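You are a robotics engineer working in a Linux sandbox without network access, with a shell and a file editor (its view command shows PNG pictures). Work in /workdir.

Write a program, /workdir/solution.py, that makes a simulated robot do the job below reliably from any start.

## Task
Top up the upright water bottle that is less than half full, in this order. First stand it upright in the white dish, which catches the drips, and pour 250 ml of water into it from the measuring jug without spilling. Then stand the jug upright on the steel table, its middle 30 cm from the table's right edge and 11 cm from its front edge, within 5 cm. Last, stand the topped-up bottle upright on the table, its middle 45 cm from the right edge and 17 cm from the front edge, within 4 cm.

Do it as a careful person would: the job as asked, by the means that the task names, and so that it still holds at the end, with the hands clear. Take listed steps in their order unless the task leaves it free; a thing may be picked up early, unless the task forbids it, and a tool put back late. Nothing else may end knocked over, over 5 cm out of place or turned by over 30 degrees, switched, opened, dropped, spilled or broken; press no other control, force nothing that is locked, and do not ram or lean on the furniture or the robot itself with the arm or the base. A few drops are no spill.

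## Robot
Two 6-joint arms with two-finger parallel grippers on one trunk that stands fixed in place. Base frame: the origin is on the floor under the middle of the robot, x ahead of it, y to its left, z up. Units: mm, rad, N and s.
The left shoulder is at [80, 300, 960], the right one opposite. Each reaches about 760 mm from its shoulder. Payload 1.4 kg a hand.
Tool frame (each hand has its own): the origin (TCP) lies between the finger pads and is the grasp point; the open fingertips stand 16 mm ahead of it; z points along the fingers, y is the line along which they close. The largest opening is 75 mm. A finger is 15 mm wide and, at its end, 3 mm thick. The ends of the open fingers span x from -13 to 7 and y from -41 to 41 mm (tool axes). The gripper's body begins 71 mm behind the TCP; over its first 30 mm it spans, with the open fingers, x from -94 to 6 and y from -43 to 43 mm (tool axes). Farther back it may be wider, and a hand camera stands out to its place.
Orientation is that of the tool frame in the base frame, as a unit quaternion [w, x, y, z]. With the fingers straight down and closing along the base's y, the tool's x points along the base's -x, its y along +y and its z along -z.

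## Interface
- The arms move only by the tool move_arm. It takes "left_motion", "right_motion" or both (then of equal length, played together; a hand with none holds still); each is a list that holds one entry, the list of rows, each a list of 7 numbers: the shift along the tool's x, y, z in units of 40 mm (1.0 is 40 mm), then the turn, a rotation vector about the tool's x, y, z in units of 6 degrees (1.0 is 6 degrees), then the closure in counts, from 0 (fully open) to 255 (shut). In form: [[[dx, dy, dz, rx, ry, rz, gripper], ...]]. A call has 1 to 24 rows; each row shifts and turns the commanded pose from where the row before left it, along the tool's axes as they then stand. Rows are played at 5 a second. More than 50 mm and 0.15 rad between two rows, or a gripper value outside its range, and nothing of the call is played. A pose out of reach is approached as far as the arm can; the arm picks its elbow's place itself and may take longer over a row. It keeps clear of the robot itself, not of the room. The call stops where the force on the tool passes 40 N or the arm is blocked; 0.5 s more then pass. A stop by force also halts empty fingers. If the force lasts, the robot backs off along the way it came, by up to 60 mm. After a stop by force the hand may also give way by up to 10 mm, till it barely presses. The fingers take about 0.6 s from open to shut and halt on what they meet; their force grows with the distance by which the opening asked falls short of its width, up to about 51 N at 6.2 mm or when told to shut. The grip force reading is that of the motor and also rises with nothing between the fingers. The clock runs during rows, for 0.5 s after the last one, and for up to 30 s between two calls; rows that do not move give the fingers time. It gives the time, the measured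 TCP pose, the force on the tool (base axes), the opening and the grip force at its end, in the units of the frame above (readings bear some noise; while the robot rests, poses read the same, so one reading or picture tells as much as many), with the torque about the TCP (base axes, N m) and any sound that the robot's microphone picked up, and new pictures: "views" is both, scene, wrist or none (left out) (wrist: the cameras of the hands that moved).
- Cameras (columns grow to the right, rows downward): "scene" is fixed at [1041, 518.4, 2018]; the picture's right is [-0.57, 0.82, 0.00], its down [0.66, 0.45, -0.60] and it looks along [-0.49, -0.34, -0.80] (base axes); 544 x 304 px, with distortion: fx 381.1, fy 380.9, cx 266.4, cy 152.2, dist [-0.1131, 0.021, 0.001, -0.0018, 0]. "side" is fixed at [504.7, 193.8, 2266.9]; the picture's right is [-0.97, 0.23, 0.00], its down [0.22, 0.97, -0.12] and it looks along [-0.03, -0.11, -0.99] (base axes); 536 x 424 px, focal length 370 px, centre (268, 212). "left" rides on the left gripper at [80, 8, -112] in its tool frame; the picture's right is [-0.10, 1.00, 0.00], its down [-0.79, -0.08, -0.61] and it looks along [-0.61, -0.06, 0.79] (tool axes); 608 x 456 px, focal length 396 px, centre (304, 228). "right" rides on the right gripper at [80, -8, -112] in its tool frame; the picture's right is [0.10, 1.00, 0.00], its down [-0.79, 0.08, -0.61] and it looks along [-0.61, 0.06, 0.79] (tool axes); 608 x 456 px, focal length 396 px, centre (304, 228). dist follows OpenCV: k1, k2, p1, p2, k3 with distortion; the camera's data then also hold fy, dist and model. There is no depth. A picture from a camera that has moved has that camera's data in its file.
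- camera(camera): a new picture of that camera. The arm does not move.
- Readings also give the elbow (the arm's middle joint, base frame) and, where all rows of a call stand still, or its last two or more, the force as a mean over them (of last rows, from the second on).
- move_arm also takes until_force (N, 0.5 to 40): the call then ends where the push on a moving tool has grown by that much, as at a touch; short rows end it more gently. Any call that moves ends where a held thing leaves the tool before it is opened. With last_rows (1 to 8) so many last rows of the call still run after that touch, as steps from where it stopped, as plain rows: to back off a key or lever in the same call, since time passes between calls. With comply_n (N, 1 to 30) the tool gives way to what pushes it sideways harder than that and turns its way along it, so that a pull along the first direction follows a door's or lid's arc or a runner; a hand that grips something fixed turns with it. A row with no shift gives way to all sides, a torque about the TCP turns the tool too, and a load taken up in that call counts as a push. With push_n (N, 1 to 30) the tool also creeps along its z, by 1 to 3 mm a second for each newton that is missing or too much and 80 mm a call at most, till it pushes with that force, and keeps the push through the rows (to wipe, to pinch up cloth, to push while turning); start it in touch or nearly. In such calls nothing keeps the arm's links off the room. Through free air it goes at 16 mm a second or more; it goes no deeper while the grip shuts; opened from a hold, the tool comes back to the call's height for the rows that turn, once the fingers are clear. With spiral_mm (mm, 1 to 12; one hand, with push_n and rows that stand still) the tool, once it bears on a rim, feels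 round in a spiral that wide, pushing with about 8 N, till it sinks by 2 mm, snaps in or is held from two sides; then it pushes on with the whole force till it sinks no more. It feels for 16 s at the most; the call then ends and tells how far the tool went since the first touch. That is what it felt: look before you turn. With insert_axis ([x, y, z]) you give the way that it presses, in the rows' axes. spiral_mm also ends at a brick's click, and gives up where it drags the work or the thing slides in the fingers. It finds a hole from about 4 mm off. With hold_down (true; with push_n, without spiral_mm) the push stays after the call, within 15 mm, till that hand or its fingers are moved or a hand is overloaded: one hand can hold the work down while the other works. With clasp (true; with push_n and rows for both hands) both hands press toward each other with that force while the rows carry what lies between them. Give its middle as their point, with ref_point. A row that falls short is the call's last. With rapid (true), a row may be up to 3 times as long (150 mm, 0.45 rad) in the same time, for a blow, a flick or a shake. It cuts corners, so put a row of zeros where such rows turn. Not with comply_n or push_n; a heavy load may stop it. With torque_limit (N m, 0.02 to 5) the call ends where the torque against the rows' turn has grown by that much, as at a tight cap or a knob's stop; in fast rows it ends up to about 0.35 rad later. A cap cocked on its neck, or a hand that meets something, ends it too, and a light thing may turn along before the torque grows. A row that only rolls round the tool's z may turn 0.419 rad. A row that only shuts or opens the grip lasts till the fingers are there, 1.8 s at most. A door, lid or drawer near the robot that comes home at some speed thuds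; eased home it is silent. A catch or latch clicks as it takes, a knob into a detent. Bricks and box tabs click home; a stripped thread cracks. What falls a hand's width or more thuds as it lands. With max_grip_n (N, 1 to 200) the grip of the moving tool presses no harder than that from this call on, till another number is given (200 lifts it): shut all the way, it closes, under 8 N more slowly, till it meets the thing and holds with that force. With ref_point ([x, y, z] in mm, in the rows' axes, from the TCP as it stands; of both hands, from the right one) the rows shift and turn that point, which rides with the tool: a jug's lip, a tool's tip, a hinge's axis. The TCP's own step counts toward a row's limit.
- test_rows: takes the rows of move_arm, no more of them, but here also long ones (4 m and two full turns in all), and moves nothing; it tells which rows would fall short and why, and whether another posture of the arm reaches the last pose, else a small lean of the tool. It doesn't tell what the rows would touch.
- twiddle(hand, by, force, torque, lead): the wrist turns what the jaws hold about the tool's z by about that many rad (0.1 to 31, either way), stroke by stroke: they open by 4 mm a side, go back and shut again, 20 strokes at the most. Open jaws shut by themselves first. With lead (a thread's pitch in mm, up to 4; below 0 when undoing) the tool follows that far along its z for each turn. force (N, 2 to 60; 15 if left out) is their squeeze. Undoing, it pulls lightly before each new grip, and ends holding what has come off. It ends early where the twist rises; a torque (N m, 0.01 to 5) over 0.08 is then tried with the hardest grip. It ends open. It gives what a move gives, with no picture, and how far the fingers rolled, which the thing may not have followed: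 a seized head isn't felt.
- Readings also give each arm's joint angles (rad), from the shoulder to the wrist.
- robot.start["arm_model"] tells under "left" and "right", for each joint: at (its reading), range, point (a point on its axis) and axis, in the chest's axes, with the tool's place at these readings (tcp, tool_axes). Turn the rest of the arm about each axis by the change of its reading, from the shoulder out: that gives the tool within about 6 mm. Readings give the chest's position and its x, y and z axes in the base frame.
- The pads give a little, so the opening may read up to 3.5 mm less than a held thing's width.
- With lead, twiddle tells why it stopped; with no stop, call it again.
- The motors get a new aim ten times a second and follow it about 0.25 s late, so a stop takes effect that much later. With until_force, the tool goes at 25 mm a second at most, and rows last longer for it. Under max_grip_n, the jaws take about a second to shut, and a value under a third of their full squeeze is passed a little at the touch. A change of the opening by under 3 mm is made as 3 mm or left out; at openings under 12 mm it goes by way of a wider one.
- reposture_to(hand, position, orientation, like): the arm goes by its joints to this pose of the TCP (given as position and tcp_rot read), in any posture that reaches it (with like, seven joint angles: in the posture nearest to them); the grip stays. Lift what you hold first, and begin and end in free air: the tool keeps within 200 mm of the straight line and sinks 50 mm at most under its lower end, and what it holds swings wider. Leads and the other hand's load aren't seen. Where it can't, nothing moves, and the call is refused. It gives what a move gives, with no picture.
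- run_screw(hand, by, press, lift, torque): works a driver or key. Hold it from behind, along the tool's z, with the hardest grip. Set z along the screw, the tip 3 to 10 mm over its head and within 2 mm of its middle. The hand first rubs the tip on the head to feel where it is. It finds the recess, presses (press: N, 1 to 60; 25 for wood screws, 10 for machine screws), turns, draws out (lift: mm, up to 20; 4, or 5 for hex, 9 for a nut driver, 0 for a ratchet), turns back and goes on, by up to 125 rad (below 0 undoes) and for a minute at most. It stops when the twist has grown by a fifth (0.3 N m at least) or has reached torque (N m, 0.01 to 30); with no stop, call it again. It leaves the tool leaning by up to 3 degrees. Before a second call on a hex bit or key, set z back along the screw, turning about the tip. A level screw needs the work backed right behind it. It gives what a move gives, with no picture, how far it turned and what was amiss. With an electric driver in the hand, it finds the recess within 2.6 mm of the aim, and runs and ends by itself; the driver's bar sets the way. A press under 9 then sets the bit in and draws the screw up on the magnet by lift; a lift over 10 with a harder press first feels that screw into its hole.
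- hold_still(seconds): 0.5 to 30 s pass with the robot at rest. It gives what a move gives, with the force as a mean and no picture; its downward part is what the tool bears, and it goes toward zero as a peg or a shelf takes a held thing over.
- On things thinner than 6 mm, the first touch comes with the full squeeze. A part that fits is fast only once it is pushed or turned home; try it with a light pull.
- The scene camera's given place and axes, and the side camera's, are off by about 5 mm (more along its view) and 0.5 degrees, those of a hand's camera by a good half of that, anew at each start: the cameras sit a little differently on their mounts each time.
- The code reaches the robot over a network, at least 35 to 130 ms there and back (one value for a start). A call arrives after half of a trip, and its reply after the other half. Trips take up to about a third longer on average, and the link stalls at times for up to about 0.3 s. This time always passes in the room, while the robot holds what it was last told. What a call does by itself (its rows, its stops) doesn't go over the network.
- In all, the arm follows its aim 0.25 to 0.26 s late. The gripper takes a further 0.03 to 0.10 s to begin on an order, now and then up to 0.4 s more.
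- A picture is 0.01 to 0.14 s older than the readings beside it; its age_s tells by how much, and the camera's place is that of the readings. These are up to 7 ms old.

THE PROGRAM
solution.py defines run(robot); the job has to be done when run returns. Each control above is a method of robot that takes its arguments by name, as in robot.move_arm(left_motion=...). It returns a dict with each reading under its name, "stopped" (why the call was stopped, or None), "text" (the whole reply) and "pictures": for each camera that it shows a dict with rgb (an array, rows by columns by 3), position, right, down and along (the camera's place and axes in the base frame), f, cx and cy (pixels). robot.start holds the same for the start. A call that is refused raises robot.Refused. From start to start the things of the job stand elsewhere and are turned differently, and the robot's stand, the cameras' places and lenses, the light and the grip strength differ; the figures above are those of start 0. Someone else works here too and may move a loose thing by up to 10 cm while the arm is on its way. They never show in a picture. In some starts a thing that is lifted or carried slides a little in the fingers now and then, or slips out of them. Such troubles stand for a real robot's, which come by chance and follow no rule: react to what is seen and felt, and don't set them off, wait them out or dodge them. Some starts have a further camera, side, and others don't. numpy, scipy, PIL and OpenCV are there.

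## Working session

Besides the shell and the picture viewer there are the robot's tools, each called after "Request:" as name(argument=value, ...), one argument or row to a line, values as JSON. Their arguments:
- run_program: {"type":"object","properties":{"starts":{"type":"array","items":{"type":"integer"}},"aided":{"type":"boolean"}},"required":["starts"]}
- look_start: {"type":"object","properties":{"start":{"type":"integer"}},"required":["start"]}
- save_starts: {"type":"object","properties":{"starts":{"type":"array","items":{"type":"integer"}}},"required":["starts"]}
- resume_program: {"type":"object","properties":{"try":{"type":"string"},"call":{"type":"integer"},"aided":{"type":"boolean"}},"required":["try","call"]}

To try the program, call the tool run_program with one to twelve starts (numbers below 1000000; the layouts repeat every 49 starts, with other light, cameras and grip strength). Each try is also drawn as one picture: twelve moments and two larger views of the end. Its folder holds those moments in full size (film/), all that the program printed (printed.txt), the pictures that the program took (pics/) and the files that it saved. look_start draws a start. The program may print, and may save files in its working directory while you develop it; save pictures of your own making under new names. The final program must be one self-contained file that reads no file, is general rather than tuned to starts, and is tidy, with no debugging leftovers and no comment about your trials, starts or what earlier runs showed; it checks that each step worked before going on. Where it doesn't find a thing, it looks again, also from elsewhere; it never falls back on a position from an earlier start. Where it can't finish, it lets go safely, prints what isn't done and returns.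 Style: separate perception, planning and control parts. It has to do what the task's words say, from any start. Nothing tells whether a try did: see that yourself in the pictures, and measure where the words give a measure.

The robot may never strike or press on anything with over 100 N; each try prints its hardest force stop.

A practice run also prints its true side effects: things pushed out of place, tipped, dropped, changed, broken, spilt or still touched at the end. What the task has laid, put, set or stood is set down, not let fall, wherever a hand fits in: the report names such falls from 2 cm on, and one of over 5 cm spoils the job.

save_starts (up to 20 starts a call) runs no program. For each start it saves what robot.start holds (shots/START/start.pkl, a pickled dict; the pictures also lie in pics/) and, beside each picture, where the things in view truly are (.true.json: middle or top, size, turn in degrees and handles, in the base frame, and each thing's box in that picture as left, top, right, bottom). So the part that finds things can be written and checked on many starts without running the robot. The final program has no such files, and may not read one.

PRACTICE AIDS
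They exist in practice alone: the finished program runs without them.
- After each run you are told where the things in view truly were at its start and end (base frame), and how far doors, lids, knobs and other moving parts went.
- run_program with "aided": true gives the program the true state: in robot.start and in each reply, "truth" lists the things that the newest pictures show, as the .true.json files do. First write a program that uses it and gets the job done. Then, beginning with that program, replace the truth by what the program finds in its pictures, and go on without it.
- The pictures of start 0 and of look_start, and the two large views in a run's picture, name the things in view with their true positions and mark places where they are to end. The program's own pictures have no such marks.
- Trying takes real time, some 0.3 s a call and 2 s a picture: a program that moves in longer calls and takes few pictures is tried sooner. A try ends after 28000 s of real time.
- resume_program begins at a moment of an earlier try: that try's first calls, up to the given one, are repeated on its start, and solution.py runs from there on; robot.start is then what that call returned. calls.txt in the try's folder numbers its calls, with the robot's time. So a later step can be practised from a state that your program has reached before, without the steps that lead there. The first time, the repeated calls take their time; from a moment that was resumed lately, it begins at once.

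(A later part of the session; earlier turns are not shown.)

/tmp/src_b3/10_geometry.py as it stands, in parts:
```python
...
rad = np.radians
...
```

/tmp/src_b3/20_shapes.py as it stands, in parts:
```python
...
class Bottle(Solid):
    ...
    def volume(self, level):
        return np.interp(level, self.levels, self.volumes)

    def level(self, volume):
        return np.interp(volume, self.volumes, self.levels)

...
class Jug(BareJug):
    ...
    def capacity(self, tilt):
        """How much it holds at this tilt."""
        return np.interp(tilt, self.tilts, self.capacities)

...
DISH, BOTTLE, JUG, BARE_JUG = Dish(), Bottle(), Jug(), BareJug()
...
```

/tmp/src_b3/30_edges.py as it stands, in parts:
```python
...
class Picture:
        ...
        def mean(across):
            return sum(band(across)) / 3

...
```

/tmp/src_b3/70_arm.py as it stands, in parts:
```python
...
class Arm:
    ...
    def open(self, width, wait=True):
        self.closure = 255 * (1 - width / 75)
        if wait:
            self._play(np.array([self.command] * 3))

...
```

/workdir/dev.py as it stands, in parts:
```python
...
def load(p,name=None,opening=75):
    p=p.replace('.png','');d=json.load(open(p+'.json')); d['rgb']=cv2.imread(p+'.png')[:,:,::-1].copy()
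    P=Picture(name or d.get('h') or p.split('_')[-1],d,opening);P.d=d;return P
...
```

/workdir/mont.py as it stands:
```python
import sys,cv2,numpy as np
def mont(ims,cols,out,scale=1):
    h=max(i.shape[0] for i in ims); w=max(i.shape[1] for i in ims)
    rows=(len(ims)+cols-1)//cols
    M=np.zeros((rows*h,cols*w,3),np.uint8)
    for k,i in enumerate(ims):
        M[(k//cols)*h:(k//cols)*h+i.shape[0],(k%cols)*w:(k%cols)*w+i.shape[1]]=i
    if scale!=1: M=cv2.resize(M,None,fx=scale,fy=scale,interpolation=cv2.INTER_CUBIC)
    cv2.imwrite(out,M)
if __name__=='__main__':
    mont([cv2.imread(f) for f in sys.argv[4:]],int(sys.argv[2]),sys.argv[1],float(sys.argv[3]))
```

```bash
cd /workdir; export OMP_NUM_THREADS=1 OPENBLAS_NUM_THREADS=1; cat > t61.py <<'E'
"track before detect"
from dev import *
T=pickle.load(open('/tmp/t60.pkl','rb'));LEV=np.arange(12.,212.)
def run(t,wn=.34,lam=.03,null=.15,tau=3.4,scale=1,noise=None,first=72.,slope=1.,forget=1):
    G=np.arange(200.,900,2);held=G.copy();s=0*G;a=t['a'];t0=a[0,0]-1;out=[];M=((1-wn)*t['far']+wn*t['near'])*scale;C=lam*np.abs(G-G[:,None])
    for k,((c,tilt,_),v) in enumerate(zip(a,M)):
        if noise is not None:v=v+noise[k]
        cap=400+(JUG.capacity(rad(tilt))-400)*slope
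        held-=np.maximum(held-cap,0)*(1-np.exp(-(c-t0)/tau));t0=c
        p=G-held;vv=np.interp(BOTTLE.level(BOTTLE.volume(first)+p),LEV[:184],v[:184],right=0)
        vv=np.where(p<1,np.maximum(vv,null),vv)
        s=(forget*s-C).max(1)+vv;b=np.argmax(s+1e-9*G);out.append((p[b],G[b],s[b]-s[np.abs(p-p[b])>20].max(initial=0)))
    return np.array(out)
if __name__=='__main__':
  for arg in sys.argv[1:]:
    kw=eval('dict('+arg+')');print(arg);errs=[]
    for d,t in T.items():
        o=run(t,**kw);k=max(np.argmax(o[:,0]>2)-1,0);errs.append((o[:,0]-t['p'])[-6:])
        if d[-2:] in ('24','25','19','14'):print(d,'W',o[-1,1],'k',k,' '.join(f'{p:.0f}' for p,_,m in o[k:]),'| vit',t['p'][-1].round())
    errs=np.array(errs);print(' rms',np.sqrt((errs**2).mean(0)).round(1),'mean',errs.mean(0).round(1),'last',errs[:,-1].round().astype(int))
E
python3 t61.py "" "lam=.02" "lam=.05" "null=-9" "null=0"  "wn=0" "wn=.5" "slope=1.1" "slope=.9" "tau=2.5" "tau=4.5"
```

```text
019_start14 W 548.0 k 0 1 24 1 20 19 18 19 1 1 1 22 0 6 10 9 27 39 60 68 78 92 106 122 135 150 164 171 186 199 216 234 245 252 258 262 264 | vit 264.0
020_start19 W 540.0 k 0 6 7 16 0 0 0 0 0 0 0 0 0 0 0 0 0 0 0 0 0 15 15 5 13 1 60 69 81 94 106 120 130 143 160 171 185 196 208 221 231 239 244 248 248 | vit 249.0
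020_start24 W 540.0 k 14 0 3 3 3 3 3 6 3 3 3 9 17 5 9 9 10 12 64 73 81 88 95 100 108 117 122 132 137 146 155 164 176 179 186 194 204 211 221 228 234 238 242 246 249 250 258 265 273 273 273 | vit 273.0
020_start25 W 546.0 k 5 1 3 9 1 5 5 6 5 9 9 10 1 6 12 6 12 13 28 39 49 55 70 73 88 98 110 122 133 148 163 179 189 195 209 223 237 243 245 | vit 246.0
 rms [2.5 4.2 2.6 3.9 3.6 2.2] mean [-0.6 -0.2 -1.2 -2.5 -2.5 -1.3] last [-5 -1  1 -1 -2 -4  0 -1 -3 -3 -1  1 -1 -3  0  0  0]
lam=.02
019_start14 W 548.0 k 0 1 24 1 20 19 18 19 1 1 1 22 0 6 10 9 27 41 58 68 78 90 106 120 133 148 162 171 184 199 214 234 245 252 258 264 264 | vit 264.0
020_start19 W 540.0 k 0 6 7 16 0 0 0 0 0 0 0 0 0 0 0 0 0 0 0 0 0 15 15 5 13 1 60 69 81 92 106 118 130 143 160 171 183 196 208 221 229 239 246 248 248 | vit 249.0
020_start24 W 540.0 k 14 0 3 3 3 3 3 6 3 3 3 9 17 5 9 9 10 12 64 71 81 88 93 98 106 115 122 132 137 146 155 160 176 181 186 194 202 211 221 228 234 238 242 246 249 246 252 267 273 273 273 | vit 273.0
020_start25 W 546.0 k 5 1 3 9 1 5 5 6 5 9 9 10 1 6 12 6 12 13 28 39 49 57 60 73 106 98 110 122 133 148 163 171 185 195 207 223 237 245 245 | vit 246.0
 rms [1.7 4.6 2.7 3.6 2.3 1.4] mean [-0.5 -0.7 -1.  -2.1 -1.4 -0.6] last [-2 -1  1 -1  0 -2  0  1 -1 -3 -1  1 -1 -3  0  0  0]
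lam=.05
019_start14 W 546.0 k 0 1 24 1 20 19 18 19 1 1 1 22 0 6 10 9 27 39 60 68 78 92 106 122 135 150 164 177 186 201 216 230 245 252 258 258 262 | vit 264.0
020_start19 W 540.0 k 0 6 7 16 0 0 0 0 0 0 0 0 0 0 0 0 0 0 0 0 0 15 15 5 13 1 60 71 81 94 106 120 132 145 160 173 185 196 210 223 231 239 244 246 248 | vit 249.0
020_start24 W 540.0 k 14 0 3 3 3 3 3 6 3 3 3 9 17 5 9 9 10 12 64 73 81 90 97 102 110 119 124 134 141 148 155 164 174 181 186 196 204 213 221 228 234 238 242 246 251 254 260 267 273 273 273 | vit 273.0
020_start25 W 544.0 k 5 1 3 9 1 5 5 6 5 9 9 10 1 6 12 6 12 13 28 39 49 55 70 75 105 108 112 122 135 149 165 179 189 197 209 223 235 239 243 | vit 246.0
 rms [3.8 4.2 3.1 4.3 4.4 3.3] mean [-0.5 -0.1 -1.3 -3.  -3.3 -2.3] last [-7 -1 -1 -3 -8 -4  0 -1 -3 -3 -1  1 -3 -3 -2  0  0]
null=-9
019_start14 W 548.0 k 0 0 24 18 19 21 23 24 25 24 27 24 0 6 10 9 27 39 60 68 78 92 106 122 135 150 164 171 186 199 216 234 245 252 258 262 264 | vit 264.0
020_start19 W 540.0 k 0 6 7 16 18 0 0 0 0 0 0 0 0 0 0 0 0 0 0 0 0 15 15 25 37 51 60 69 81 94 106 120 130 143 160 171 185 196 208 221 231 239 244 248 248 | vit 249.0
020_start24 W 540.0 k 0 0 24 25 0 0 0 0 0 0 0 0 0 0 0 0 3 3 3 3 3 6 3 3 3 9 17 26 9 10 10 12 64 73 81 88 95 100 108 117 122 132 137 146 155 164 176 179 186 194 204 211 221 228 234 238 242 246 249 250 258 265 273 273 273 | vit 273.0
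020_start25 W 546.0 k 3 0 3 12 3 9 9 9 9 9 10 9 9 12 24 36 48 60 15 18 32 39 49 57 72 73 105 98 110 122 133 148 163 179 189 195 209 223 237 243 245 | vit 246.0
 rms [2.5 4.2 2.6 3.9 3.6 2.2] mean [-0.6 -0.2 -1.2 -2.5 -2.5 -1.3] last [-5 -1  1 -1 -2 -4  0 -1 -3 -3 -1  1 -1 -3  0  0  0]
null=0
019_start14 W 548.0 k 0 0 24 18 19 21 23 24 25 24 27 24 0 6 10 9 27 39 60 68 78 92 106 122 135 150 164 171 186 199 216 234 245 252 258 262 264 | vit 264.0
020_start19 W 540.0 k 0 6 7 16 18 0 0 0 0 0 0 0 0 0 0 0 0 0 0 0 0 15 15 25 13 51 60 69 81 94 106 120 130 143 160 171 185 196 208 221 231 239 244 248 248 | vit 249.0
020_start24 W 540.0 k 0 0 24 25 0 0 0 0 0 0 0 0 0 0 0 0 3 3 3 3 3 6 3 3 3 9 17 26 9 10 10 12 64 73 81 88 95 100 108 117 122 132 137 146 155 164 176 179 186 194 204 211 221 228 234 238 242 246 249 250 258 265 273 273 273 | vit 273.0
020_start25 W 546.0 k 3 0 3 12 3 9 9 9 9 9 10 9 9 12 24 36 48 60 12 18 28 39 49 57 72 73 105 98 110 122 133 148 163 179 189 195 209 223 237 243 245 | vit 246.0
 rms [2.5 4.2 2.6 3.9 3.6 2.2] mean [-0.6 -0.2 -1.2 -2.5 -2.5 -1.3] last [-5 -1  1 -1 -2 -4  0 -1 -3 -3 -1  1 -1 -3  0  0  0]
wn=0
019_start14 W 548.0 k 8 0 3 3 3 6 12 12 27 42 58 68 78 90 106 118 131 146 160 171 186 199 214 234 245 252 258 260 264 | vit 264.0
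020_start19 W 542.0 k 0 6 9 16 0 0 0 0 0 0 0 0 0 0 0 0 0 0 0 4 0 12 15 25 36 40 52 66 79 92 106 117 128 143 160 171 183 196 208 221 229 237 242 248 250 | vit 249.0
020_start24 W 540.0 k 12 0 3 3 3 3 3 5 6 6 6 3 3 6 17 26 33 42 46 51 55 67 77 84 89 94 100 109 116 128 135 144 153 162 176 175 182 192 180 197 211 220 230 234 238 242 245 246 248 257 271 273 273 | vit 273.0
020_start25 W 546.0 k 2 0 3 3 12 3 9 9 9 9 9 10 9 9 10 10 9 12 10 13 22 32 42 51 57 60 73 103 100 110 122 133 148 163 175 189 195 207 221 237 245 245 | vit 246.0
 rms [3.4 6.1 5.1 5.3 3.9 3. ] mean [-2.4 -2.6 -3.4 -4.2 -3.  -1.4] last [-9 -1  1 -1 -2 -2  0 -1  1 -3  1  1 -1 -3  0 -6  0]
wn=.5
019_start14 W 548.0 k 11 1 6 10 9 26 34 60 68 78 92 106 122 135 150 164 177 186 201 216 234 247 254 260 266 264 | vit 264.0
020_start19 W 540.0 k 19 1 15 1 1 13 14 13 71 81 94 108 120 134 143 160 173 185 196 210 223 231 239 244 248 248 | vit 249.0
020_start24 W 540.0 k 14 0 3 3 3 3 3 3 3 3 3 9 1 5 9 9 10 12 13 13 83 90 97 104 116 123 124 134 143 148 155 178 186 181 188 198 204 211 221 228 234 238 242 246 251 254 262 267 273 273 273 | vit 273.0
020_start25 W 546.0 k 19 1 6 13 21 5 43 55 70 1 1 1 1 1 133 148 163 179 185 195 209 223 237 245 245 | vit 246.0
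 rms [3.2 4.  2.4 3.4 2.8 2.1] mean [ 0.4  1.2  0.1 -1.4 -1.2 -1. ] last [-4 -1  1 -1 -4 -4  0  1 -3 -1 -1  1 -1 -3  0  0  2]
slope=1.1
019_start14 W 536.0 k 2 1 21 20 20 21 1 1 1 24 0 6 10 9 26 41 58 69 80 95 107 122 135 151 165 179 187 201 218 234 245 253 260 264 264 | vit 264.0
020_start19 W 530.0 k 3 0 15 0 0 0 0 0 0 0 0 0 0 0 0 0 0 0 15 16 5 14 1 60 67 82 95 109 121 132 145 161 173 183 197 209 223 233 241 247 247 249 | vit 249.0
020_start24 W 526.0 k 14 0 3 3 3 3 3 3 3 3 3 8 18 28 8 9 10 12 12 72 83 87 95 103 109 117 124 132 138 147 156 166 176 180 188 199 204 212 221 229 236 240 244 246 250 251 258 266 273 273 273 | vit 273.0
020_start25 W 536.0 k 5 1 3 9 6 6 6 6 6 6 6 6 1 6 12 6 12 14 30 41 46 58 74 75 106 100 113 124 134 148 166 180 188 196 211 224 237 243 245 | vit 246.0
 rms [2.6 4.3 2.7 3.1 2.9 2.1] mean [ 0.9  1.3  0.9 -1.  -1.5 -0.6] last [-6 -2  0 -1 -2 -2  3  3 -3 -1  0  0 -1 -1  0  1  1]
slope=.9
019_start14 W 560.0 k 0 21 24 1 1 21 21 24 1 1 1 1 0 6 10 9 27 40 57 68 78 91 105 118 131 145 158 170 183 196 210 235 245 251 257 263 265 | vit 264.0
020_start19 W 552.0 k 0 6 7 16 18 0 0 0 0 0 0 0 0 0 0 0 0 0 0 0 0 15 16 5 12 49 60 70 81 92 103 116 129 142 160 172 184 194 206 220 230 236 243 247 249 | vit 249.0
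020_start24 W 554.0 k 0 22 1 1 0 0 0 0 1 0 0 0 0 0 0 0 3 3 3 3 4 5 4 3 3 9 16 4 8 9 9 12 63 71 78 86 93 100 106 114 121 132 138 144 154 161 175 179 186 193 202 211 221 228 233 236 239 243 248 250 256 267 272 272 274 | vit 273.0
020_start25 W 556.0 k 5 1 3 8 1 5 5 10 5 9 9 9 1 1 11 5 12 12 29 38 47 58 68 73 87 98 109 118 129 143 161 173 185 195 206 220 237 243 245 | vit 246.0
 rms [3.2 4.5 3.5 4.7 3.6 2. ] mean [-1.5 -1.6 -2.6 -3.5 -2.9 -1.2] last [-5 -1  1 -1 -2 -3  0  0 -2 -2  0  1 -1 -3 -1 -1 -1]
tau=2.5
019_start14 W 538.0 k 0 0 24 1 21 19 22 21 1 24 24 24 0 7 10 9 27 43 58 69 81 92 106 120 134 149 163 176 185 200 215 233 245 251 255 263 263 | vit 264.0
020_start19 W 532.0 k 0 6 6 16 0 15 0 0 0 0 0 0 0 0 0 0 0 0 0 0 0 16 15 6 16 1 61 67 80 93 106 121 131 144 159 172 185 197 208 221 230 236 244 248 248 | vit 249.0
020_start24 W 536.0 k 14 0 3 3 3 3 3 3 3 3 3 9 18 28 9 9 9 12 63 72 83 87 94 99 107 116 122 132 137 146 155 164 175 180 187 196 204 211 221 228 233 235 240 244 249 250 259 266 272 274 274 | vit 273.0
020_start25 W 534.0 k 5 1 3 6 7 6 6 6 6 6 7 6 1 6 6 6 12 15 30 36 48 57 73 75 105 100 109 121 134 150 164 177 187 196 210 224 236 244 244 | vit 246.0
 rms [2.7 4.5 3.5 4.7 3.4 2. ] mean [-0.8 -0.5 -2.1 -3.4 -2.5 -1.3] last [-5 -1  0 -2 -3 -2  0  0 -3 -3 -1  2 -2 -3  0 -2  0]
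tau=4.5
019_start14 W 560.0 k 3 1 21 21 24 1 1 1 1 0 7 9 9 27 40 58 69 79 90 106 121 134 149 163 176 185 199 214 234 246 254 262 264 264 | vit 264.0
020_start19 W 552.0 k 0 6 6 16 18 0 0 0 0 0 0 0 0 0 0 0 0 0 0 0 0 15 15 4 11 49 60 71 80 92 106 118 132 144 159 172 184 195 209 222 231 240 247 249 249 | vit 249.0
020_start24 W 546.0 k 14 0 3 3 4 3 4 6 3 3 3 8 16 4 8 9 10 12 64 72 82 87 94 102 107 116 121 131 137 147 156 163 177 180 188 195 203 211 221 229 234 240 243 247 249 250 258 265 273 273 273 | vit 273.0
020_start25 W 560.0 k 5 1 3 8 9 5 5 9 5 9 10 9 1 1 11 1 11 17 27 38 47 57 71 73 87 99 109 120 133 147 163 178 188 196 209 223 237 245 245 | vit 246.0
 rms [2.5 4.1 2.6 3.1 3.  2. ] mean [-0.4  0.1  0.1 -1.2 -1.3 -0.6] last [-4  0  0  0 -3 -3  3  2 -3 -2  0  1 -1 -3 -1  1  2]
```

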